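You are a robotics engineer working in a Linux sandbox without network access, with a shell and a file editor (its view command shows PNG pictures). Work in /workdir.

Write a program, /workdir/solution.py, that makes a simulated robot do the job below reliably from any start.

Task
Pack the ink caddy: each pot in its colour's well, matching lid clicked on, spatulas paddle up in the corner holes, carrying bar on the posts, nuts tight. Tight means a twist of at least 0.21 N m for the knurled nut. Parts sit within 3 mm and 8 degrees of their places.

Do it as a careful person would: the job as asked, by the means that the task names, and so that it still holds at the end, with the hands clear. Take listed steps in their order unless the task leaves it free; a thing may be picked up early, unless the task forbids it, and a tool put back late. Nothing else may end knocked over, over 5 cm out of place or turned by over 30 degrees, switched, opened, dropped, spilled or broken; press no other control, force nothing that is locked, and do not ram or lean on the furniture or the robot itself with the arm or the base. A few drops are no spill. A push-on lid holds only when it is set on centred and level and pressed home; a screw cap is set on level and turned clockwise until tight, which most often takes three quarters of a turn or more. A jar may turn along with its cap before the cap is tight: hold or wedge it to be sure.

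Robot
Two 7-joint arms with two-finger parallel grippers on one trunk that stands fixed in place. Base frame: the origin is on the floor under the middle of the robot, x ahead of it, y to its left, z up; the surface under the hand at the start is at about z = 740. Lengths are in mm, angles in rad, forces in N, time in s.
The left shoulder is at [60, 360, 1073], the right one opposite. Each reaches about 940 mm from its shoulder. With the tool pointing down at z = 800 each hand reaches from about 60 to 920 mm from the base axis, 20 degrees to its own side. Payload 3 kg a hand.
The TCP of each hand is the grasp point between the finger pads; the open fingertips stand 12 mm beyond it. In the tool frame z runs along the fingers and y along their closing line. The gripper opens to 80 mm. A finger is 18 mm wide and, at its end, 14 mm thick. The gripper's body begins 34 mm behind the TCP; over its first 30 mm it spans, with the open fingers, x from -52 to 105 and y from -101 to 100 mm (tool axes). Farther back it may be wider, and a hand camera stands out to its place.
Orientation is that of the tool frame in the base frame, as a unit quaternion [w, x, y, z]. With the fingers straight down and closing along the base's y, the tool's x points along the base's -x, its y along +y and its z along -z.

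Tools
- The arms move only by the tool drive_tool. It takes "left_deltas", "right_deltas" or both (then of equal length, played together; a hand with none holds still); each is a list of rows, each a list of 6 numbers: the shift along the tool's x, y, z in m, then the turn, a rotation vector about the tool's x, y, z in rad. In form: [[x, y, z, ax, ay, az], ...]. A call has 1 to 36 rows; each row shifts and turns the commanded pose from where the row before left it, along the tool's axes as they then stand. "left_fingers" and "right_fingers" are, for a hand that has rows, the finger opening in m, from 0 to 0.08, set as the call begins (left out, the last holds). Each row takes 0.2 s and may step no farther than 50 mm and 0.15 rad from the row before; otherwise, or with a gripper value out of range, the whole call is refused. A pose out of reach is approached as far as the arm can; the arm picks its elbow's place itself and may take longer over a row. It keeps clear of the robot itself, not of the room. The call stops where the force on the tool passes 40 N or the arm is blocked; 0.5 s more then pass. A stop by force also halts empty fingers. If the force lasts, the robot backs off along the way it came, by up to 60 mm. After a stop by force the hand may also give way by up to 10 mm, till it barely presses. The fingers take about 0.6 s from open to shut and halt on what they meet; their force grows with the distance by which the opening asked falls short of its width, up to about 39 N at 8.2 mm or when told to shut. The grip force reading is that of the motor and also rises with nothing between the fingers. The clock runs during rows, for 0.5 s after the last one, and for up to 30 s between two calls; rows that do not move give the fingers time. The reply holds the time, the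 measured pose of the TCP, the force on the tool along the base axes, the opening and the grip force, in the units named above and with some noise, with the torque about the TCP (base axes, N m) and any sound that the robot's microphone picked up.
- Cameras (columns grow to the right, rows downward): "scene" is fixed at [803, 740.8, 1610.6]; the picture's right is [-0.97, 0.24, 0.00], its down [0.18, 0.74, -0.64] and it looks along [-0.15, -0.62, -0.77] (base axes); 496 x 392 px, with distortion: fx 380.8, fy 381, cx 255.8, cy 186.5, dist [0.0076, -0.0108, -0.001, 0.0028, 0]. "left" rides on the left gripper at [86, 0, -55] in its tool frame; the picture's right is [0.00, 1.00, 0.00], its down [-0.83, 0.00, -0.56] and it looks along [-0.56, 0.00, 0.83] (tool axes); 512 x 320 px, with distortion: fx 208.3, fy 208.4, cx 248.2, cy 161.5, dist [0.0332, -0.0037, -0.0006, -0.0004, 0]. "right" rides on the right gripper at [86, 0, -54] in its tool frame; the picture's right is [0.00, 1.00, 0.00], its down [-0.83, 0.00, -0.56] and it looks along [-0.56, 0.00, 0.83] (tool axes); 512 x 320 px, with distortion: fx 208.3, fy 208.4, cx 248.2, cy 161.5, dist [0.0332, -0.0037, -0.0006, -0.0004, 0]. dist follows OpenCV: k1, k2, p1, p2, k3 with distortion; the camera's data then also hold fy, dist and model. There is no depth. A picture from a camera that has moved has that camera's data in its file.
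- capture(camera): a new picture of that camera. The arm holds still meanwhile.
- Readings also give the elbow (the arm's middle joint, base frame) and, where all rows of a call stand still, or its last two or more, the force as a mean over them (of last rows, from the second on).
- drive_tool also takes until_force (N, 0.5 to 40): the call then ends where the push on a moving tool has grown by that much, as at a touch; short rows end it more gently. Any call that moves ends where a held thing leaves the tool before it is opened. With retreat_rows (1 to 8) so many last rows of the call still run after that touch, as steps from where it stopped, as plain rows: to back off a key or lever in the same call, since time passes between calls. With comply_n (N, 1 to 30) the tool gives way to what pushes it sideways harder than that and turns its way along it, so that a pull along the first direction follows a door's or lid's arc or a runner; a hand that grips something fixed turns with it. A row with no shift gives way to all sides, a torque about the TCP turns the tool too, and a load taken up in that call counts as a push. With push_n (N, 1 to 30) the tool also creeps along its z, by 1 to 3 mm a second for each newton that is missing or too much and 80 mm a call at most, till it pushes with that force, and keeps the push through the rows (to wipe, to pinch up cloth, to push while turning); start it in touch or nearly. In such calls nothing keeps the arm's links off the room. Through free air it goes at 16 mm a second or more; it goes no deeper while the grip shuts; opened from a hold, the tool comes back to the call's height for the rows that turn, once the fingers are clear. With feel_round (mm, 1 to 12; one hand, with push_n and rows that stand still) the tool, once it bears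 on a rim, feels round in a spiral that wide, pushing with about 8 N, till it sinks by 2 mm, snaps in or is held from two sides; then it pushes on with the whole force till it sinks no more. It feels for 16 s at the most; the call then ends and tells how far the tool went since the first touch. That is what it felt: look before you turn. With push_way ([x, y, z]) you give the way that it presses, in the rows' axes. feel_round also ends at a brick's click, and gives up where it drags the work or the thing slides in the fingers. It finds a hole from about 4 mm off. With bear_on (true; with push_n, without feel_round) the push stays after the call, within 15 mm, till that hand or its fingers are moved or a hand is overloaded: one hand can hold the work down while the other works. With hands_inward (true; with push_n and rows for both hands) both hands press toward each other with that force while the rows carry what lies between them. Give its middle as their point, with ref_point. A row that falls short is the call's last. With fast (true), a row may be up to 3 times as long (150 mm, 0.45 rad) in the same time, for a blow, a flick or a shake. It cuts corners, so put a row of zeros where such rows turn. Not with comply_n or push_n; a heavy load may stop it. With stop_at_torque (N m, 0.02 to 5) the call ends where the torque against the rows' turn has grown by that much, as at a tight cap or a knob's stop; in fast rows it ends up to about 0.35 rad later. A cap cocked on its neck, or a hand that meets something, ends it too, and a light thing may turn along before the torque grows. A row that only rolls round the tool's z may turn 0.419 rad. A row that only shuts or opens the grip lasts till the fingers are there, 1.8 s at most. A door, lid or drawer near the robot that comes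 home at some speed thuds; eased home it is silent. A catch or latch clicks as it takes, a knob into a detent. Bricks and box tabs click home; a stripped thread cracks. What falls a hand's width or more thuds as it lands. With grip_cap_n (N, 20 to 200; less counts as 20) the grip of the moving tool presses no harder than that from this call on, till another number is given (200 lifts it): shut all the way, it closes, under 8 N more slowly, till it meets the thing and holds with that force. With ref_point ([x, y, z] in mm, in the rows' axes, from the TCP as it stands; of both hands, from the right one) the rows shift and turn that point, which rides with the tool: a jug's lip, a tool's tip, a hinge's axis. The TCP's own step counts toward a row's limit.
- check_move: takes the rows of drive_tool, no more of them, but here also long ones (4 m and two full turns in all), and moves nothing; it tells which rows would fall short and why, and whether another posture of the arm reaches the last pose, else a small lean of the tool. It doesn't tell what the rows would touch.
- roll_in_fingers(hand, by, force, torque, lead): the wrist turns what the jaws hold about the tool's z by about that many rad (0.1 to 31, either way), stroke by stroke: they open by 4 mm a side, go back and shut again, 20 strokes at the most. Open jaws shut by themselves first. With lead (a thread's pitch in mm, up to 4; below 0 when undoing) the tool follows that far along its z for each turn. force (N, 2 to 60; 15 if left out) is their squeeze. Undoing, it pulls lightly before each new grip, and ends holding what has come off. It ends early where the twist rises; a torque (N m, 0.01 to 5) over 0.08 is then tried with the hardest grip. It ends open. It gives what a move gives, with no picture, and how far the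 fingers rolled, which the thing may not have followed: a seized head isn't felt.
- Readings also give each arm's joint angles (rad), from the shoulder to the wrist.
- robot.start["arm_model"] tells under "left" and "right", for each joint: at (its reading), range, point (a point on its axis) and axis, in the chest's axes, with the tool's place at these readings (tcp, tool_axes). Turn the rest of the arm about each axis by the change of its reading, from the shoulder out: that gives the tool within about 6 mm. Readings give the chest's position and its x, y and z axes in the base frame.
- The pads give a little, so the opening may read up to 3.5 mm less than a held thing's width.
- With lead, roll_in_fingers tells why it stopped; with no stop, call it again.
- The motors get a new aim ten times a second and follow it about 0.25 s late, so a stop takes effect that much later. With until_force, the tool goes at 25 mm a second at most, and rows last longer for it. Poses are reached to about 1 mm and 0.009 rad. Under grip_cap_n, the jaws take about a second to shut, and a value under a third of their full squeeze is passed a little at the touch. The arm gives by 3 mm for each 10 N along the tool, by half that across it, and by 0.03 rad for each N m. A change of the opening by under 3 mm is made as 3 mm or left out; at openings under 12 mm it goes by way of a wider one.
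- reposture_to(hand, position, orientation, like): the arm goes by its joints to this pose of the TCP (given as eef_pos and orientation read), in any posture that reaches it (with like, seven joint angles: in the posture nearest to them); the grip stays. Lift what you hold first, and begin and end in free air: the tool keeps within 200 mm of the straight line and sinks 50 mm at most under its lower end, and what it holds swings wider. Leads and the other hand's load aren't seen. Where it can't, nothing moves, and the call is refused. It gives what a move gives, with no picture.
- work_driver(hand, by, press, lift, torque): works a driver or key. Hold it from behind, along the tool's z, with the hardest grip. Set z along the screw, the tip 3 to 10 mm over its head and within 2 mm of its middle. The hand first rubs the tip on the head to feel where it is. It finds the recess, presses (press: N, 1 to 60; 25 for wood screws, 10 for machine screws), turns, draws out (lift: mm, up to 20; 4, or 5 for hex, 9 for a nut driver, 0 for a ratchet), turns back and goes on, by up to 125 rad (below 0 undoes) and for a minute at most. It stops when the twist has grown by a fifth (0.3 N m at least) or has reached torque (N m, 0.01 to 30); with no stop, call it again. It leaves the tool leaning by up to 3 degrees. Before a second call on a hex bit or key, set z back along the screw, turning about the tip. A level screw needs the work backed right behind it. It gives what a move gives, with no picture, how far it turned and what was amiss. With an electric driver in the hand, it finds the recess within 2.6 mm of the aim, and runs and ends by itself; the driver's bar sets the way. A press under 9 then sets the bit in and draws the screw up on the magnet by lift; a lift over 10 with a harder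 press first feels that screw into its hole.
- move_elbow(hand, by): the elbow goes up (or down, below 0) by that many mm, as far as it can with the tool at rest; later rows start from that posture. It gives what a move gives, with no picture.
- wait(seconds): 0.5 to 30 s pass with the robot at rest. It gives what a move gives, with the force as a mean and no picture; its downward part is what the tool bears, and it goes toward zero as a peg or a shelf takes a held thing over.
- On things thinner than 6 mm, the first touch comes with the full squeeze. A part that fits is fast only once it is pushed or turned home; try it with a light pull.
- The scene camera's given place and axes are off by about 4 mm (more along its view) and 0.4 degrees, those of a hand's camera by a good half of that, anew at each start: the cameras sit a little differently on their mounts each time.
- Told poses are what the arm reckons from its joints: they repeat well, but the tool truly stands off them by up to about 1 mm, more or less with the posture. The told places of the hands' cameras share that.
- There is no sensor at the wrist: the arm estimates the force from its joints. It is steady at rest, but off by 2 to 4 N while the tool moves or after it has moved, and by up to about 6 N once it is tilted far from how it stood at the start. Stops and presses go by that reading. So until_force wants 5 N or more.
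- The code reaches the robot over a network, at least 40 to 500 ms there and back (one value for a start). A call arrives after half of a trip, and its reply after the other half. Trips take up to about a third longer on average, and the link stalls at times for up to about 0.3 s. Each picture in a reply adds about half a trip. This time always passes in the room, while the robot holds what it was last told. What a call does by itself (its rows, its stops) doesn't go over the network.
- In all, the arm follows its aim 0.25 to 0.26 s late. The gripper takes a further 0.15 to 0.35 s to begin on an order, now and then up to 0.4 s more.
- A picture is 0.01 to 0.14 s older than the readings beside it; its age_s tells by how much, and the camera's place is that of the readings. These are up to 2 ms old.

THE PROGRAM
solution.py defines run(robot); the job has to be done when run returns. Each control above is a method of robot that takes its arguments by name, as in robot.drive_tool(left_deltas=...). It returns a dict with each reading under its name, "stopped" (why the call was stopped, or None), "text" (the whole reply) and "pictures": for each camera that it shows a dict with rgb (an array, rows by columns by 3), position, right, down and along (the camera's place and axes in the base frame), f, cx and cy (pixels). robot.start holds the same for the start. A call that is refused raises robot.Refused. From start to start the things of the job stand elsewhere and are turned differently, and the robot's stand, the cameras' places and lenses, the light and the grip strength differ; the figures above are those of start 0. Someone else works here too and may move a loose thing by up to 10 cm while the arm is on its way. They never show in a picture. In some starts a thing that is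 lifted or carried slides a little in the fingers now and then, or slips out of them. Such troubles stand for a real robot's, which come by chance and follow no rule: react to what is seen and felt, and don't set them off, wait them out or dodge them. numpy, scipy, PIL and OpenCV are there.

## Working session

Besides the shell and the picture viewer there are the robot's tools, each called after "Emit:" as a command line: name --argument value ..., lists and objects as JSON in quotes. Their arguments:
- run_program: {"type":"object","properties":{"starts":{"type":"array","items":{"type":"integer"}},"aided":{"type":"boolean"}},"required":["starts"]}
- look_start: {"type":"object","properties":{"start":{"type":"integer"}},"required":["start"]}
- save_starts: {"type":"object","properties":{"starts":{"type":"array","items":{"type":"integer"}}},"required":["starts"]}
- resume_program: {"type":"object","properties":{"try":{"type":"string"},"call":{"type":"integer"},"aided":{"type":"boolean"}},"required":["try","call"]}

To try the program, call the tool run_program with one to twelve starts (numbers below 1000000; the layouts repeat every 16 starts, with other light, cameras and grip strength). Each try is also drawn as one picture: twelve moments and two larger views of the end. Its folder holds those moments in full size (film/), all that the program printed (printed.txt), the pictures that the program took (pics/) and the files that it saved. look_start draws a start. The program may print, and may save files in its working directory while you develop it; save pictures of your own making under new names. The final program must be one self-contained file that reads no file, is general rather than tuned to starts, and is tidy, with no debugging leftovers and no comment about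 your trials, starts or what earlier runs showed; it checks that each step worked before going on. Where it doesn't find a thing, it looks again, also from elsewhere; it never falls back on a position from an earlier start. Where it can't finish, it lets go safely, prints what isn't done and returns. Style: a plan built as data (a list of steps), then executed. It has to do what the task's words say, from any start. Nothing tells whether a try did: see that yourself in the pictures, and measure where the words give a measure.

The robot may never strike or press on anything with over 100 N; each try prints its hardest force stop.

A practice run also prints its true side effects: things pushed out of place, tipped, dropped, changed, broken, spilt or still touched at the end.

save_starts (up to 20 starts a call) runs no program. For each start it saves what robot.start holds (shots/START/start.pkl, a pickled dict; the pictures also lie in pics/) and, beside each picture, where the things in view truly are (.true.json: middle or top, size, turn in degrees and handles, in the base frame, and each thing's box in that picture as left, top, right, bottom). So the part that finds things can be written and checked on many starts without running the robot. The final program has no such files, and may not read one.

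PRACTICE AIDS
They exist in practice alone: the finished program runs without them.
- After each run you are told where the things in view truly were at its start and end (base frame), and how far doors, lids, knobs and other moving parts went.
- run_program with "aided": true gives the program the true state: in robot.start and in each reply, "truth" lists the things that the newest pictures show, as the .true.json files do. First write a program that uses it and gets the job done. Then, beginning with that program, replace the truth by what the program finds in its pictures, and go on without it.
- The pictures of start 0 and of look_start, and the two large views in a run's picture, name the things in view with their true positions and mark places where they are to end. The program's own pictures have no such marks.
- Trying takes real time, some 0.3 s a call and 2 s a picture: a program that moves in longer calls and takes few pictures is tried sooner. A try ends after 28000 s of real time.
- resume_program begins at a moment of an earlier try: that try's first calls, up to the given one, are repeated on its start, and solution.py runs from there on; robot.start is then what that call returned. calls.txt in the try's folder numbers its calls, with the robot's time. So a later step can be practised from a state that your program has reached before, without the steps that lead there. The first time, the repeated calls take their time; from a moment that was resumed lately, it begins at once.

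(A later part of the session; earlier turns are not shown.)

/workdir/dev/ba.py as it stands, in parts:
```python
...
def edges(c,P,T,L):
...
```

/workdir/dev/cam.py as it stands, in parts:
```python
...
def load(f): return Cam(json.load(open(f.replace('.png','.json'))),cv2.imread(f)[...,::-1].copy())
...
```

View /workdir/view/b.png

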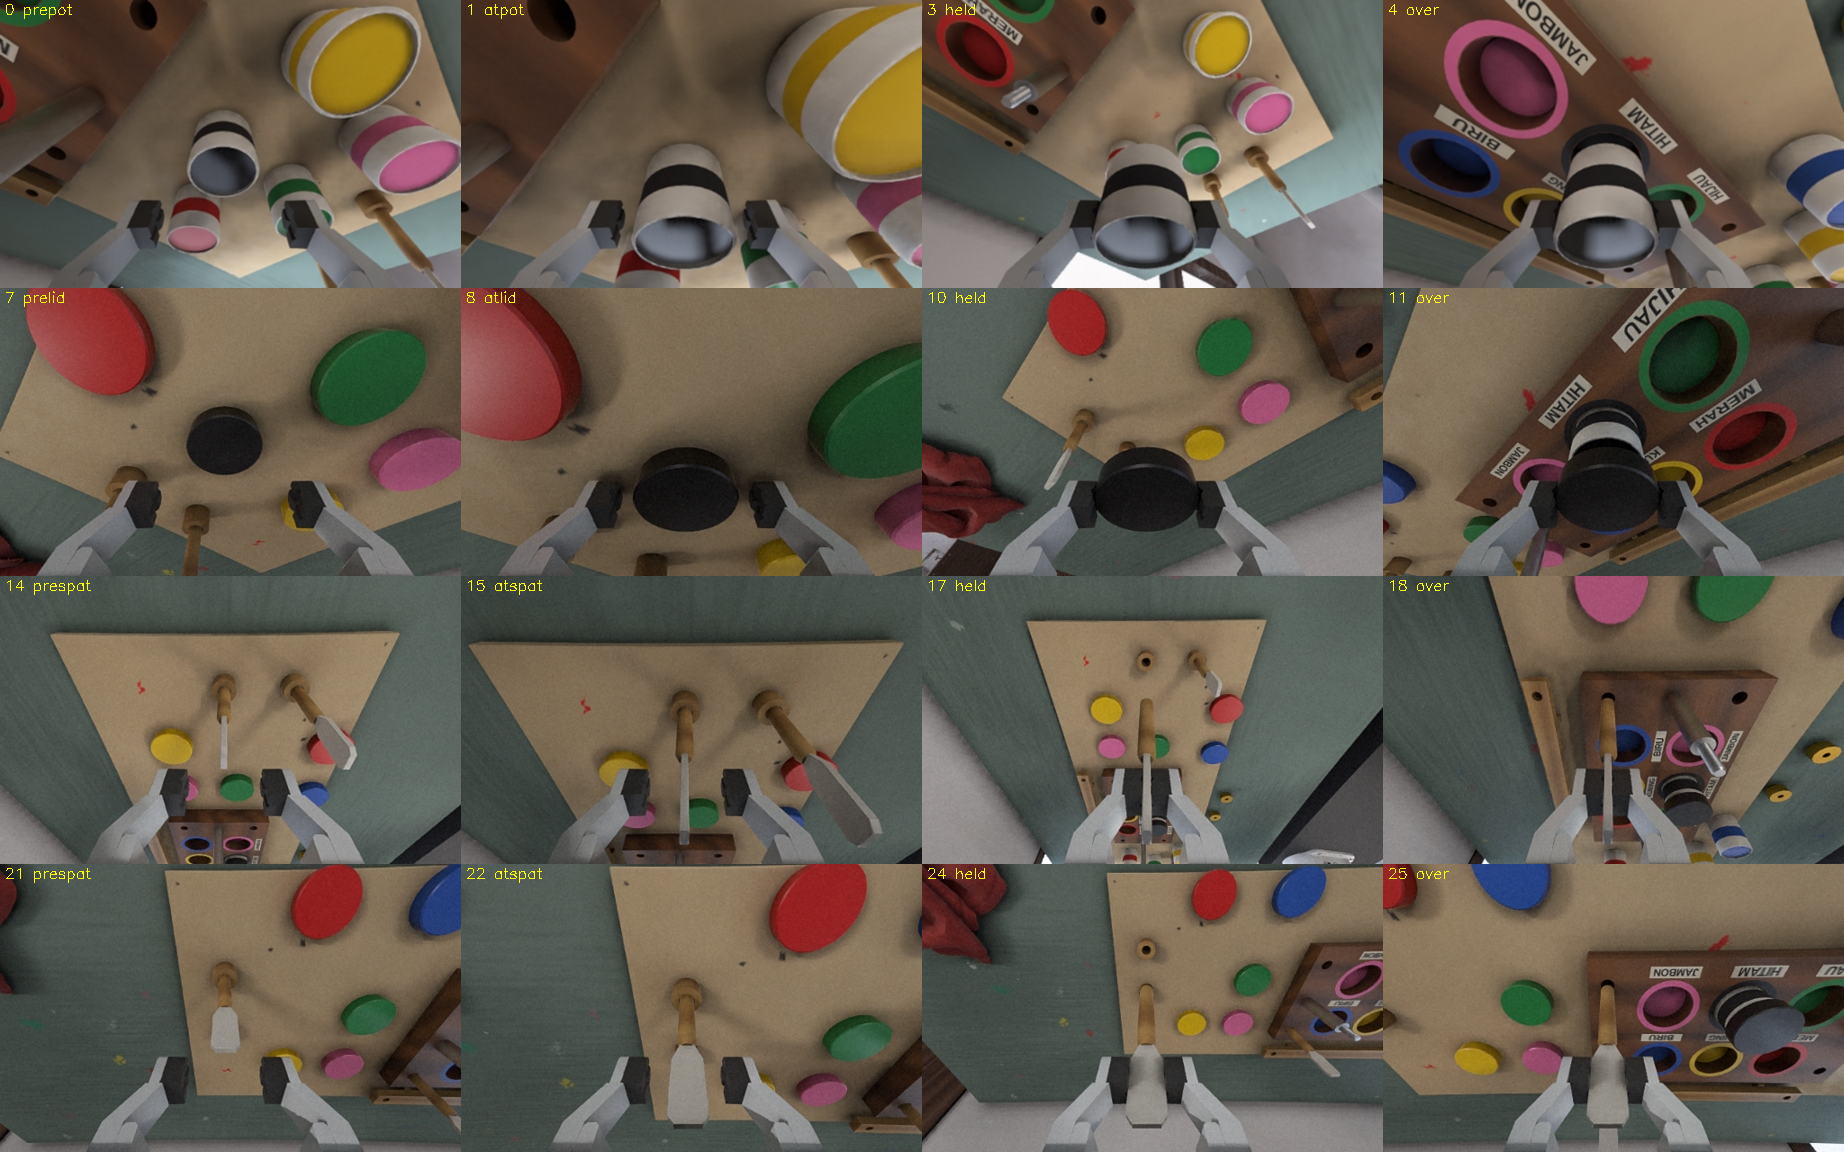

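View /workdir/view/a.png

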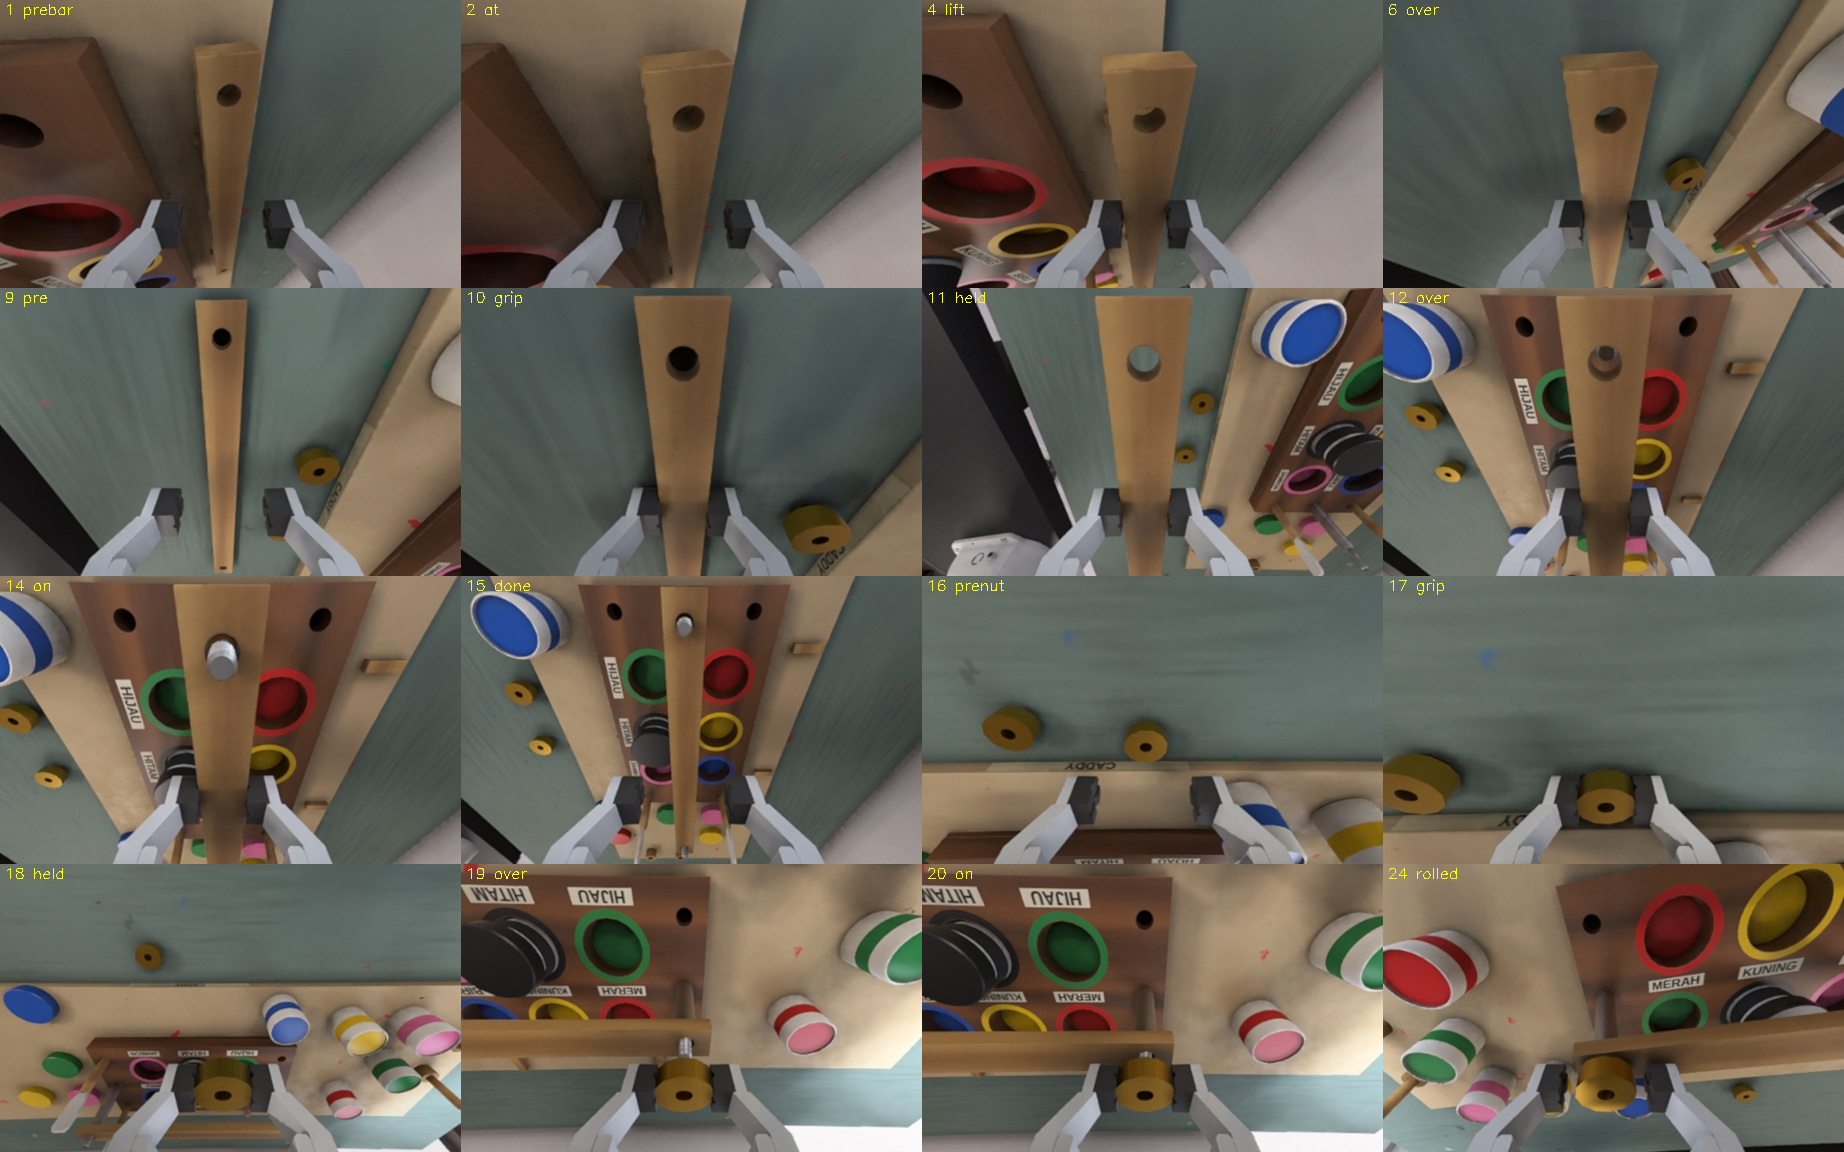

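```bash
mkdir -p /workdir/src && cd /workdir && cat > src/a_core.py <<'E'
"""Pack the ink caddy: pots, lids, spatulas, carrying bar and nuts.

Lengths are in mm and angles in rad. A pose is a 4 x 4 matrix in the base frame. Every thing
has an edge model that is fitted to the hand cameras' pictures, before it is gripped, while it
is held over its place and after it is let go.
"""
from collections import namedtuple

import cv2
import numpy as np
from scipy.ndimage import maximum_filter
from scipy.optimize import least_squares, linear_sum_assignment
from scipy.spatial.transform import Rotation

DEG = np.pi / 180
UP = np.array([0.0, 0.0, 1.0])
inverse = np.linalg.inv
norm = np.linalg.norm


class Trouble(Exception):
    """A step did not work out."""


# ---------------------------------------------------------------- poses

def pose(at=(0, 0, 0), turn=(0, 0, 0)):
    result = np.eye(4)
    result[:3, :3] = Rotation.from_rotvec(turn).as_matrix()
    result[:3, 3] = at
    return result


def upright(x, y, z, yaw=0.0):
    return pose((x, y, z), (0, 0, yaw))


def raised(frame, height):
    return pose((0, 0, height)) @ frame


def apply(frame, points):
    return np.asarray(points) @ frame[:3, :3].T + frame[:3, 3]


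def turn_of(frame):
    return Rotation.from_matrix(frame[:3, :3]).as_rotvec()


def yaw_of(frame):
    return np.arctan2(frame[1, 0] - frame[0, 1], frame[0, 0] + frame[1, 1])


def tilt_of(frame):
    return np.arccos(np.clip(frame[2, 2], -1, 1))


def apart(one, other):
    return norm(one[:2, 3] - other[:2, 3])


def wrap(angle, period=2 * np.pi):
    return (angle + period / 2) % period - period / 2


def unit(vectors):
    return vectors / (norm(vectors, axis=-1, keepdims=True) + 1e-9)


# ---------------------------------------------------------------- shapes

Solid = namedtuple("Solid", "centre half round")


class Shape:
    """Upright boxes and cylinders with the edges that a camera sees on them."""

    def __init__(self):
        self.solids = []
        self.edges = np.zeros((0, 4, 3))  # point, tangent and the normals of its two faces

    def add_edges(self, *parts):
        self.edges = np.vstack([self.edges, np.stack(np.broadcast_arrays(*parts), axis=1)])
        return self

    def ring(self, radius, z, at=(0, 0), face=1, wall=False):
        angles = np.linspace(0, 2 * np.pi, int(16 + radius), endpoint=False)
        out = np.column_stack([np.cos(angles), np.sin(angles), 0 * angles])
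        return self.add_edges(radius * out + (*at, z), np.cross(UP, out), face * UP, wall * out)

    def cylinder(self, radius, low, high, at=(0, 0), rims=(-1, 1)):
        half = np.array([radius, radius, (high - low) / 2])
        self.solids.append(Solid(np.array([*at, (low + high) / 2]), half, True))
        for face in rims:
            self.ring(radius, high if face > 0 else low, at, face, wall=True)
        return self

    def box(self, half_x, half_y, low, high, at=(0, 0), spacing=8):
        centre = np.array([*at, (low + high) / 2])
        half = np.array([half_x, half_y, (high - low) / 2])
        self.solids.append(Solid(centre, half, False))
        for shift in range(3):
            along, first, second = np.roll(np.eye(3), shift, axis=0)
            count = max(1, int(2 * along @ half / spacing))
            steps = ((np.arange(count) + 0.5) * 2 / count - 1)[:, None]
            for a, b in ((1, 1), (1, -1), (-1, 1), (-1, -1)):
                points = centre + half * (steps * along + a * first + b * second)
                self.add_edges(points, along, a * first, b * second)
        return self

    def outline(self, eye):
        """Points and tangents of the edges seen from the eye, all in the shape's frame."""
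        sight = unit(eye - self.edges[:, 0])
        facing = np.einsum("ijk,ik->ij", self.edges[:, 2:], sight).max(axis=1) > 0.05
        points, tangents = [self.edges[facing, 0]], [self.edges[facing, 1]]
        for centre, half, is_round in self.solids:
            way = (eye - centre)[:2]
            if is_round and norm(way) > 1.5 * half[0]:
                heights = np.linspace(-0.8, 0.8, 2 + int(half[2] / 2.5))[:, None] * half[2] * UP
                for side in (-1, 1):
                    angle = np.arctan2(way[1], way[0]) + side * np.arccos(half[0] / norm(way))
                    points.append(centre + heights + half * (np.cos(angle), np.sin(angle), 0))
                    tangents.append(np.tile(UP, (len(heights), 1)))
        points, tangents = np.vstack(points), np.vstack(tangents)
        seen = ~self.hides(points, eye, -0.5)
        return points[seen], tangents[seen]

    def hides(self, points, eye, grown):
        """Whether the lines from the points to the eye pass through the shape."""
        hidden = np.zeros(len(points), bool)
        way = eye - points + 1e-7
        for centre, half, is_round in self.solids:
            start, size = points - centre, half + grown
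            ends = np.sort([(-size - start) / way, (size - start) / way], axis=0)
            first, last = ends[0].max(axis=1).clip(0), ends[1].min(axis=1).clip(None, 1)
            hit = first < last
            if is_round:
                nearest = -(start * way)[:, :2].sum(axis=1) / (way[:, :2] ** 2).sum(axis=1)
                nearest = np.clip(nearest, first, last)[:, None]
                hit &= norm((start + nearest * way)[:, :2], axis=1) < size[0]
            hidden |= hit
        return hidden

    def distance(self, points):
        """Distance of points from the shape, below zero inside it."""
        result = np.full(points.shape[:-1], np.inf)
        for centre, half, is_round in self.solids:
            out = np.abs(points - centre) - half
            if is_round:
                out[..., 0] = norm((points - centre)[..., :2], axis=-1) - half[0]
                out = out[..., ::2]
            result = np.minimum(result, norm(out.clip(0), axis=-1) + out.max(axis=-1).clip(None, 0))
        return result

    def top(self):
        """The edges that face upward."""
        return self.edges[self.edges[:, 2:, 2].max(axis=1) > 0.5]


TABLE_Z = 740.0
BOARD_HALF, BOARD_HEIGHT = (165.0, 450.0), 12.0
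BOARD_Z = TABLE_Z + BOARD_HEIGHT
DECK, FLOOR, SHOULDER, STUD_TIP = 24.0, 6.0, 92.0, 114.0  # heights in the caddy
WELLS = [(x, y) for x in (-36.0, 36.0) for y in (-74.0, 0.0, 74.0)]
HOLES = [(x, y) for x in (-62.0, 62.0) for y in (-136.0, 136.0)]
POSTS = [(0.0, 136.0), (0.0, -136.0)]


def caddy_shape():
    shape = Shape().box(88, 155, 0, DECK)
    for well in WELLS:
        shape.ring(31.5, DECK, well).ring(25, DECK, well)
    for hole in HOLES:
        shape.ring(6.5, DECK, hole)
    for post in POSTS:
        shape.cylinder(8, DECK, SHOULDER, post, rims=())
        shape.cylinder(4, SHOULDER, STUD_TIP, post, rims=())
    return shape


CADDY = caddy_shape()
BOARD = Shape().box(*BOARD_HALF, 0, BOARD_HEIGHT, spacing=12)
POT = (Shape().cylinder(24, 0, 50).ring(22, 50)
       .ring(24, 18, face=0, wall=True).ring(24, 33, face=0, wall=True))
LID = Shape().cylinder(27, 0, 13)
NUT = Shape().cylinder(14.7, 4, 16).cylinder(10, 0, 4, rims=(-1,)).ring(4.2, 16).ring(4.2, 0, face=-1)
STAND = Shape().cylinder(12.5, 0, 18)
SPATULA = Shape().cylinder(6, 0, 70).box(2, 9, 78, 116, spacing=4)
BAR = Shape().box(12, 152, 0, 11).ring(5, 11, POSTS[0]).ring(5, 11, POSTS[1])


# ---------------------------------------------------------------- pictures

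class View:
    """A picture with its camera; mount corrects the camera's told pose."""

    def __init__(self, picture, mount=np.eye(4)):
        self.told = pose(picture["position"])
        axes = np.column_stack([picture["right"], picture["down"], picture["along"]])
        self.told[:3, :3] = Rotation.from_matrix(axes).as_matrix()
        self.focal = np.array([picture["f"], picture.get("fy", picture["f"])])
        self.centre = np.array([picture["cx"], picture["cy"]])
        self.dist = picture.get("dist", [0] * 5)
        self.rgb = np.asarray(picture["rgb"], np.float32)
        self.free = np.zeros(self.rgb.shape[:2], np.float32)
        self.free[4:-4, 4:-4] = 1
        self.set_mount(mount)

    def set_mount(self, mount):
        self.camera = self.told @ mount
        self.eye = self.camera[:3, 3]

    def pixels(self, points):
        local = (points - self.eye) @ self.camera[:3, :3]
        depth = np.maximum(local[..., 2], 1e-3)
        x, y = (local[..., 0] / depth).clip(-5, 5), (local[..., 1] / depth).clip(-5, 5)
        k1, k2, p1, p2, k3 = self.dist
        r2 = np.minimum(x * x + y * y, 3)
        gain = 1 + r2 * (k1 + r2 * (k2 + r2 * k3))
        bent = [x * gain + 2 * p1 * x * y + p2 * (r2 + 2 * x * x),
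                y * gain + 2 * p2 * x * y + p1 * (r2 + 2 * y * y)]
        return np.stack(bent, axis=-1) * self.focal + self.centre

    def cover(self, points, margin):
        """Marks the part of the picture that these points enclose as hidden."""
        hull = cv2.convexHull(np.round(self.pixels(points)).astype(np.int32))
        cv2.fillConvexPoly(self.free, hull, 0)
        cv2.polylines(self.free, [hull], True, 0, 2 * margin)

    @staticmethod
    def sample(image, pixels, method=cv2.INTER_LINEAR):
        grid = pixels.reshape(len(pixels), -1, 2).astype(np.float32)
        return cv2.remap(image, grid, None, method).reshape(pixels.shape[:-1] + image.shape[2:])

    def shows(self, points, others=()):
        """Which of the points are in the picture and not hidden by the other things."""
        if not len(points):
            return np.zeros(0, bool)
        seen = self.sample(self.free, self.pixels(points)) > 0.99
        for other in others:
            back = inverse(other.pose)
            seen &= ~other.shape.hides(apply(back, points), apply(back, self.eye), other.halo)
        return seen

    def outline(self, shape, frame, others=()):
        points, tangents = shape.outline(apply(inverse(frame), self.eye))
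        points, tangents = apply(frame, points), tangents @ frame[:3, :3].T
        seen = self.shows(points, others)
        return points[seen], tangents[seen]

    def find_edges(self, points, tangents, reach):
        """For model points: the picture's normal, how far along it an edge lies, how clear it is."""
        pixels = self.pixels(points)
        along = unit(self.pixels(points + 0.3 * tangents) - pixels)
        normal = along[:, ::-1] * (1, -1)
        steps = np.arange(-reach - 1, reach + 1.01, 0.5)
        grid = (pixels[:, None, None] + steps[:, None, None] * normal[:, None, None]
                + np.array([-1.2, 0, 1.2])[:, None] * along[:, None, None])
        patch = self.sample(self.rgb, grid, cv2.INTER_CUBIC)
        profile = patch.mean(axis=2)
        slope = norm(profile[:, 2:] - profile[:, :-2], axis=2)
        askew = norm(patch[:, 2:-2, 2] - patch[:, 2:-2, 0], axis=2) / 2.4
        before, here, after, steps = slope[:, :-2], slope[:, 1:-1], slope[:, 2:], steps[2:-2]
        contrast = (here - 1.5 * askew).clip(0) / (profile[:, 2:-2].mean(axis=2) + 40)
        clear = contrast / (contrast + 0.04) * ((here >= before) & (here > after))
        best = np.arange(len(points)), (clear * np.exp(-0.5 * (steps / reach) ** 2)).argmax(axis=1)
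        bend = np.minimum(before[best] - 2 * here[best] + after[best], -1e-6)
        offset = steps[best[1]] + 0.25 * np.clip((before[best] - after[best]) / bend, -1, 1)
        return normal, offset, clear[best]


Fit = namedtuple("Fit", "pose support count")


def fit(shape, guess, views, leeway, others=(), axes=None, reaches=(4, 3, 2, 1.5, 1.5)):
    """Moves a shape from a guess until its edges lie on the pictures' edges.

    leeway says how far it may be expected to shift along and turn about the axes.
    """
    axes = pose(guess[:3, 3]) if axes is None else axes
    leeway, change = np.array(leeway, float), np.zeros(6)
    frame, agreement = guess, np.zeros(0)
    for reach in reaches:
        rows, offsets, weights = [], [], []
        for view in views:
            points, tangents = view.outline(shape, frame, others)
            if len(points) < 6:
                continue
            normal, offset, clear = view.find_edges(points, tangents, reach)
            moved = view.pixels(points[:, None] + 0.1 * axes[:3, :3].T) - view.pixels(points)[:, None]
            slope = np.einsum("ijk,ik->ij", moved, normal) / 0.1
            rows.append(np.hstack([slope, np.cross(apply(inverse(axes), points), slope)]) * leeway)
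            offsets.append(offset)
            weights.append(clear)
        if not rows:
            return Fit(guess, 0.0, 0)
        rows, offsets, weights = np.vstack(rows), np.hstack(offsets), np.hstack(weights)
        step = np.zeros(6)
        for width in (0.7, 0.5, 0.35, 0.3):
            trust = weights / (1 + ((offsets - rows @ step) / (width * reach)) ** 2) ** 2
            step = np.linalg.solve(rows.T * trust @ rows + np.eye(6), rows.T * trust @ offsets - change)
        change += step
        frame = axes @ pose(*np.split(change * leeway, 2)) @ inverse(axes) @ guess
        agreement = weights * np.exp(-0.5 * ((offsets - rows @ step) / 0.7) ** 2)
    return Fit(frame, agreement.sum() / (len(agreement) + 4), len(agreement))


class Chart:
    """Pictures laid onto level planes, to search an area for outlines."""

    def __init__(self, views, middle, half, cell=1.5):
        self.views, self.cell = views, cell
        ticks = [np.arange(m - h, m + h, cell) for m, h in zip(middle, half)]
        self.grid = np.stack(np.meshgrid(*ticks, indexing="ij"), axis=-1)
        self.fields = {}

    def layers(self, z):
        """For each picture its colours on the plane and how much they count."""
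        points = np.dstack([self.grid, np.full(self.grid.shape[:2], z)])
        for view in self.views:
            pixels = view.pixels(points)
            free = cv2.erode(view.sample(view.free, pixels), np.ones((3, 3))) > 0.99
            sharp = (view.eye[2] - z) / norm(points - view.eye, axis=2) ** 3 * view.focal.prod()
            yield view.sample(view.rgb, pixels), (free * sharp.clip(0, 1)).astype(np.float32)

    def field(self, z):
        """The edges' directions on a plane, as vectors of the doubled angle."""
        if z not in self.fields:
            total, weight = 0, 0.02
            for colours, counts in self.layers(z):
                tone = cv2.GaussianBlur(np.log(colours + 30), (0, 0), 0.7)
                along_x, along_y = np.gradient(tone, axis=(0, 1))
                doubled = np.dstack([(along_y ** 2 - along_x ** 2).sum(axis=2),
                                     (-2 * along_x * along_y).sum(axis=2)])
                strength = (along_x ** 2 + along_y ** 2).sum(axis=2, keepdims=True)
                total = total + counts[..., None] * doubled / (strength + 0.002)
                weight = weight + counts[..., None]
            self.fields[z] = (total / weight).astype(np.float32)
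        return self.fields[z]

    def peaks(self, score, count, spacing):
        tops = np.argwhere(score == maximum_filter(score, 2 * int(spacing / self.cell) + 1))
        return [tuple(top) for top in tops[np.argsort(-score[tuple(tops.T)])[:count]]]

    def match(self, edges, z, count=1, yaws=(0.0,), spacing=12):
        """The poses, with their feet at z, at which these edges fit best, and how well."""
        half = int(norm(edges[:, 0, :2], axis=1).max() / self.cell) + 2
        scores = np.zeros((len(yaws),) + self.grid.shape[:2], np.float32)
        for score, yaw in zip(scores, yaws):
            for height in np.unique(edges[:, 0, 2]):
                level = edges[edges[:, 0, 2] == height]
                cells = np.round(apply(upright(0, 0, 0, yaw), level[:, 0])[:, :2] / self.cell)
                angle = 2 * (np.arctan2(level[:, 1, 1], level[:, 1, 0]) + yaw)
                for channel, wave in enumerate((np.cos, np.sin)):
                    kernel = np.zeros((2 * half + 1, 2 * half + 1), np.float32)
                    np.add.at(kernel, tuple(cells.astype(int).T + half), wave(angle) / len(edges))
                    score += cv2.filter2D(self.field(z + height)[..., channel], -1, kernel,
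                                          borderType=cv2.BORDER_CONSTANT)
        best, which = scores.max(axis=0), scores.argmax(axis=0)
        return [(upright(*self.grid[top], z, yaws[which[top]]), best[top])
                for top in self.peaks(best, count, spacing)]
E
cat > dev/t_coarse.py <<'E'
import time,pickle,json,glob,sys
exec(open('src/a_core.py').read())
def truth(s):
    d={}
    for f in sorted(glob.glob(f'shots/{s}/pics/*.true.json')):
        for t in json.load(open(f))['things']: d[(t['name'],tuple(t['centre']))]=t
    return list(d.values())
for s in range(16):
    st=pickle.load(open(f'shots/{s}/start.pkl','rb')); b=[t for t in truth(s) if 'bar' in t['name']][0]['centre']; c=np.array([b[0]-132,b[1]])
    out=[]; t0=time.time()
    for k,p in st['pictures'].items():
        v=View(p); ch=Chart([v],(650,0),(450,650),3)
        m=ch.match(CADDY.top(),BOARD_Z,2,np.arange(-90,90,4)*DEG+2*DEG,30)
        f=fit(CADDY,m[0][0],[v],(10,10,3,.01,.01,.1))
        out.append(f"{k} {m[0][1]:.2f}/{m[1][1]:.2f} d{np.round(f.pose[:2,3]-c,1)} y{yaw_of(f.pose)/DEG:.1f} s{f.support:.2f} n{f.count}")
    print(s,' | '.join(out),round(time.time()-t0,1), st['chest position'])
E
python3 dev/t_coarse.py
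```

```text
0 scene 0.64/0.37 d[-4.4  0.4] y-0.3 s0.68 n840 | right 0.54/0.34 d[ 3.7 -0.6] y0.0 s0.64 n753 | left 0.66/0.36 d[-1.2 -0.3] y0.1 s0.50 n845 1.4 [-0.1, -0.0, 1073.0]
1 scene 0.64/0.37 d[-3.5  7.5] y0.0 s0.70 n835 | right 0.56/0.35 d[0.  0.5] y-0.2 s0.54 n751 | left 0.67/0.39 d[-3.7 -0.4] y-0.2 s0.63 n851 1.3 [0.3, -0.0, 1072.9]
2 scene 0.63/0.37 d[2.1 1.8] y-0.1 s0.63 n879 | right 0.61/0.35 d[-1.6  1.7] y0.1 s0.64 n872 | left 0.67/0.39 d[-0.7 -2.7] y-0.3 s0.67 n848 1.3 [-0.0, 0.0, 1073.0]
3 scene 0.70/0.42 d[ 0.9 -3.1] y-0.4 s0.70 n886 | right 0.62/0.36 d[ 0.2 -3.3] y-0.0 s0.54 n769 | left 0.74/0.39 d[-3.2 -0.4] y-0.2 s0.62 n862 1.3 [0.0, 0.1, 1072.9]
4 scene 0.65/0.37 d[-6.1 -3.1] y-0.0 s0.68 n844 | right 0.63/0.38 d[-2.8 -2. ] y0.0 s0.70 n886 | left 0.62/0.36 d[-2.5 -3.6] y0.1 s0.57 n837 1.3 [0.0, 0.1, 1073.1]
5 scene 0.66/0.38 d[ 5.6 -2. ] y0.2 s0.65 n877 | right 0.61/0.36 d[-2.7 -0.2] y-0.1 s0.52 n778 | left 0.67/0.37 d[ 0.7 -3.1] y-0.3 s0.58 n877 1.3 [-0.0, -0.1, 1072.9]
6 scene 0.57/0.36 d[  1.2 -11.5] y-0.1 s0.71 n874 | right 0.57/0.36 d[-5.1  2.1] y0.3 s0.64 n743 | left 0.69/0.40 d[-1.4 -0.9] y-0.1 s0.59 n779 1.3 [-0.1, -0.3, 1072.9]
7 scene 0.63/0.38 d[ 0.8 -5.5] y0.3 s0.70 n878 | right 0.51/0.37 d[-0.4 -3.7] y-0.0 s0.63 n648 | left 0.70/0.37 d[0.3 0.1] y0.1 s0.66 n831 1.3 [-0.1, -0.0, 1073.0]
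8 scene 0.57/0.31 d[-3.   0.7] y0.2 s0.65 n864 | right 0.59/0.38 d[ 0.7 -1. ] y0.2 s0.60 n725 | left 0.68/0.39 d[0.8 0.7] y0.2 s0.61 n789 1.3 [-0.0, 0.1, 1072.9]
9 scene 0.61/0.36 d[  2.6 -11.1] y0.2 s0.68 n878 | right 0.48/0.36 d[0.4 0.8] y-0.0 s0.67 n622 | left 0.64/0.39 d[1.3 1.1] y0.0 s0.63 n777 1.3 [0.3, -0.1, 1073.1]
10 scene 0.65/0.37 d[ 7.4 -2.9] y-0.0 s0.63 n878 | right 0.60/0.35 d[-3.9  0.1] y0.3 s0.67 n852 | left 0.70/0.39 d[ 0.1 -0.8] y0.1 s0.68 n843 1.3 [0.1, -0.2, 1072.9]
11 scene 0.64/0.36 d[-7.2 -5.5] y0.3 s0.70 n878 | right 0.42/0.33 d[-2.4  0.3] y-0.2 s0.68 n595 | left 0.72/0.39 d[-2.1 -5.1] y-0.0 s0.64 n848 1.3 [-0.1, 0.0, 1072.9]
12 scene 0.66/0.37 d[-2.7  6.1] y0.1 s0.69 n865 | right 0.57/0.37 d[-0.6  0.2] y0.1 s0.69 n740 | left 0.73/0.42 d[-0.8 -1.7] y0.2 s0.53 n852 1.3 [-0.1, -0.0, 1072.7]
13 scene 0.61/0.37 d[-4.9 -5.6] y0.3 s0.63 n879 | right 0.54/0.36 d[0.9 1.9] y0.1 s0.65 n706 | left 0.71/0.39 d[-4.6 -2.6] y0.0 s0.69 n887 1.3 [0.1, -0.2, 1073.0]
14 scene 0.62/0.36 d[ 1.9 -4.8] y0.1 s0.67 n874 | right 0.54/0.33 d[-0.5  3.3] y0.3 s0.60 n727 | left 0.68/0.38 d[ 5.2 -2.3] y0.2 s0.62 n886 1.3 [0.2, -0.2, 1073.1]
15 scene 0.65/0.37 d[ 3.  -0.4] y0.3 s0.70 n879 | right 0.60/0.35 d[-1.4 -0.9] y-0.1 s0.68 n780 | left 0.74/0.40 d[ 0.3 -0.5] y0.0 s0.56 n849 1.3 [-0.0, -0.1, 1073.1]
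```

```bash
cd /workdir && ls src dev && cat > src/b_arm.py <<'E'


# ---------------------------------------------------------------- arms

FINGERS_DOWN = np.diag([-1.0, 1.0, -1.0, 1.0])
WRIST_REACH = 712.0
TRAVEL_Z = BOARD_Z + 160


def tool_pose(at, yaw, lean=0.0, roll=0.0):
    """The tool pointing down; a lean above zero tips its camera's side up."""
    return upright(*at, yaw) @ pose(turn=(roll, lean, 0)) @ FINGERS_DOWN


def heading(tool):
    return yaw_of(tool @ FINGERS_DOWN)


def slab(x_from, x_to, y_from, y_to, z):
    ticks = [np.linspace(a, b, 2 + int(abs(b - a) / 7)) for a, b in ((x_from, x_to), (y_from, y_to))]
    return np.stack(np.meshgrid(*ticks, z), axis=-1).reshape(-1, 3)


def finger_points(opening):
    """Points on the finger at the tool's +y."""
    levels = ((12, 9, 14), (-9, 9, 15), (-20, 10, 21), (-30, 11, 27))
    return np.vstack([slab(-x, x, opening / 2, opening / 2 + y, z) for z, x, y in levels])


HAND_BODY = np.vstack([slab(-12, 12, -90, 90, -34), slab(-17, 17, -101, 101, -50),
                       slab(-52, -20, -27, 27, -46), slab(72, 108, -24, 24, -50),
                       slab(20, 108, -24, 24, -70), slab(-24, 24, -101, 101, -80),
                       slab(-55, 55, -55, 55, -100)])


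def hand_points(opening):
    finger = finger_points(opening)
    return np.vstack([finger, finger * (1, -1, 1), HAND_BODY])


class Arm:
    """One arm with its gripper and camera."""

    def __init__(self, robot, side):
        self.robot, self.side = robot, side
        self.outward = 1 if side == "left" else -1
        start = robot.start
        self.shoulder = np.add(start["chest position"], start["arm_model"][side]["point"][0])
        self.mount = np.eye(4)
        self.read(start)
        self.lens = inverse(self.tool) @ View(start["pictures"][side]).told
        self.resting = tool_pose((400, 560 * self.outward, 1050), 30 * DEG * self.outward)

    def read(self, reply):
        w, x, y, z = reply[f"{self.side}_orientation"]
        self.tool = pose(reply[f"{self.side}_eef_pos"], Rotation.from_quat([x, y, z, w]).as_rotvec())
        self.opening = reply[f"{self.side}_opening"]
        return reply

    def look(self):
        view = View(self.robot.capture(camera=self.side)["pictures"][self.side], self.mount)
        self.tool = view.told @ inverse(self.lens)
        for way in (1, -1):
            finger = finger_points(self.opening) * (1, way, 1)
            view.cover(apply(self.tool, finger), 3)
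            view.cover(apply(self.tool, np.vstack([finger[-8:], finger[-8:] + (10, 0, -15)])), 6)
        return view

    def bearing(self, at):
        return np.arctan2(at[1] - self.shoulder[1], at[0] - self.shoulder[0])

    def twist(self, tool):
        """The wrist's roll from the middle of its range."""
        return wrap(heading(tool) - self.bearing(tool[:3, 3]) + 45 * DEG * self.outward)

    def spare_reach(self, tool):
        """By how much the arm could reach farther, below zero where it can't take this pose."""
        axis = tool[:3, 2]
        flange = tool[:3, 3] - 207 * axis - self.shoulder
        wrist = flange - 88 * unit(flange - (flange @ axis) * axis)
        return min(WRIST_REACH - norm(wrist), 3 * (150 - abs(self.twist(tool)) / DEG))

    def between(self, start, end, fractions):
        """Poses on the straight way, with the wrist rolling the way round that it can."""
        turn = (self.twist(end) + self.bearing(end[:3, 3])
                - self.twist(start) - self.bearing(start[:3, 3]))
        change = wrap(heading(end) - heading(start))
        change += 2 * np.pi * np.round((turn - change) / (2 * np.pi))
        leans = [turn_of(upright(0, 0, 0, -heading(tool)) @ tool @ FINGERS_DOWN) for tool in (start, end)]
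        return [upright(*(start[:3, 3] * (1 - f) + end[:3, 3] * f), heading(start) + change * f)
                @ pose(turn=leans[0] * (1 - f) + leans[1] * f) @ FINGERS_DOWN for f in fractions]

    def drive(self, *goals, step=48.0, opening=None, rest=0, **options):
        """Moves straight through the goals; returns the last reply."""
        path = [self.tool]
        for goal in goals:
            halfway = self.between(path[-1], goal, [0.5])[0]
            turn = 2 * norm(turn_of(inverse(path[-1]) @ halfway))
            count = int(max(norm(goal[:3, 3] - path[-1][:3, 3]) / step, turn / 0.135)) + 1
            strides = np.cumsum([0.5] + [1] * (count - 1) + [0.5] if count > 1 else [1])
            path += self.between(path[-1], goal, strides / count)
        moves = [inverse(a) @ b for a, b in zip(path, path[1:])]
        rows = [[*map(float, m[:3, 3] / 1000), *map(float, turn_of(m))] for m in moves]
        rows += [[0.0] * 6] * rest
        if opening is not None:
            options[f"{self.side}_fingers"] = float(min(opening, 80)) / 1000
        for first in range(0, len(rows), 36):
            options[f"{self.side}_deltas"] = rows[first:first + 36]
            reply = self.read(self.robot.drive_tool(**options))
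            if reply["stopped"]:
                break
        return reply

    def move(self, *goals, within=2.5, **options):
        """Moves through the goals and makes sure that the tool ends at the last one."""
        for _ in range(3):
            reply = self.drive(*goals, **options)
            if reply["stopped"]:
                raise Trouble(f"the {self.side} arm was stopped: {reply['stopped']}")
            error = inverse(self.tool) @ goals[-1]
            if norm(error[:3, 3]) < within and norm(turn_of(error)) < 0.012 * within:
                return
            goals, options = goals[-1:], {}
        if norm(error[:3, 3]) > within + 2 or norm(turn_of(error)) > 0.05:
            raise Trouble(f"the {self.side} arm does not reach its pose")

    def travel(self, goal, height=TRAVEL_Z, **options):
        """Goes up to the height, across and down to the goal."""
        corners = [raised(end, height - end[2, 3]) for end in (self.tool, goal) if end[2, 3] < height - 1]
        self.move(*corners, goal, **options)

    def set_fingers(self, opening, **options):
        return self.drive(opening=opening, rest=2, **options)

    def park(self):
        if apart(self.tool, self.resting) > 20:
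            self.travel(self.resting, within=10)

    def viewpoint(self, target, twist, distance):
        """A pose within reach that has the target ahead of the fingers."""
        target = np.array(target, float)
        outward = (target - self.shoulder) * (1, 1, 0)
        way = unit(distance * UP - unit(outward) * max(0, norm(outward) - 730))
        yaw = self.bearing(target) + twist - 45 * DEG * self.outward
        tilt = unit(np.cross(UP, way)) * np.arccos(min(way[2], 1))
        return pose(target + way * distance / way[2], tilt) @ tool_pose((0, 0, 0), yaw)
E
cat > dev/hook.py <<'E'


# ======== development hooks
import pickle as _pickle, time as _time
np.set_printoptions(precision=2, suppress=True, linewidth=220)
class _Tap:
    def __init__(s, robot):
        s.robot = robot; s.start = robot.start; s.Refused = robot.Refused; s.log = [('start', {}, robot.start)]; s.t = robot.start['t']; s.t0 = _time.time(); s.quiet = False
    def __getattr__(s, name):
        def call(**kw):
            r = getattr(s.robot, name)(**kw); s.log.append((name, kw, r))
            if name != 'capture' and name != 'check_move':
                s.t = r['t']; h = kw.get('hand') or ('left' if 'left_deltas' in kw else 'right')
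                extra = [l for l in r['text'].split('\n') if not l.startswith(('left_', 'right_', 't:', 'chest', 'truth'))]
                opts = {k: (round(v, 4) if isinstance(v, float) else v) for k, v in kw.items() if 'deltas' not in k and k != 'hand'}
                print(f"    #{len(s.log)-1} t{r['t']:.0f} {h[0]} n{len(kw.get(h+'_deltas', []))} {r[h+'_eef_pos']} F{r[h+'_contact_force']} o{r[h+'_opening']} {opts or ''} {' '.join(extra)[:230]}")
            else:
                print(f"    #{len(s.log)-1} {name} {kw.get('camera', '')}")
            return r
        return call
_run = run
def run(robot):
    global _tap
    _tap = _Tap(robot)
    try:
        _run(_tap)
    finally:
        print('real', round(_time.time() - _tap.t0), 'cpu', round(_time.process_time()), 'began', _time.strftime('%H:%M:%S', _time.gmtime(_tap.t0)))
        _pickle.dump(_tap.log, open('log.pkl', 'wb'))
E
cat > dev/x_survey.py <<'E'


def run(robot):
    arms = [Arm(robot, s) for s in ('left', 'right')]
    found = []
    for p in robot.start['pictures'].values():
        v = View(p)
        found.append(Chart([v], (650, 0), (450, 650), 3).match(CADDY.top(), BOARD_Z, 1, np.arange(-88, 90, 4) * DEG)[0] + (v,))
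    g, _, v = max(found, key=lambda f: f[1])
    caddy = fit(CADDY, g, [v], (10, 10, 0, 0, 0, .1)).pose
    print(caddy)
    for arm, other in (arms[::-1], arms):
        other.park()
        o = arm.outward
        for at, tw, d in (((0, 30*o), 135, 190), ((0, 30*o), 45, 140), ((0, 30*o), -45, 200), ((0, 30*o), -135, 150),
                          ((0, 330*o), -60, 240), ((0, 330*o), 45, 240), ((-200, 100*o), 120, 230)):
            arm.travel(arm.viewpoint(apply(caddy, (*at, DECK)), tw * DEG * o, d))
            arm.look()
    robot.capture(camera='scene')
E
cat src/a_core.py src/b_arm.py dev/x_survey.py dev/hook.py > solution.py; python3 -c "import ast;ast.parse(open('solution.py').read())"
```

```text
dev:
ba.py
base0.py
cam.py
he.pkl
mont.py
sect.py
t_coarse.py
tags.py
views.pkl

src:
a_core.py
```

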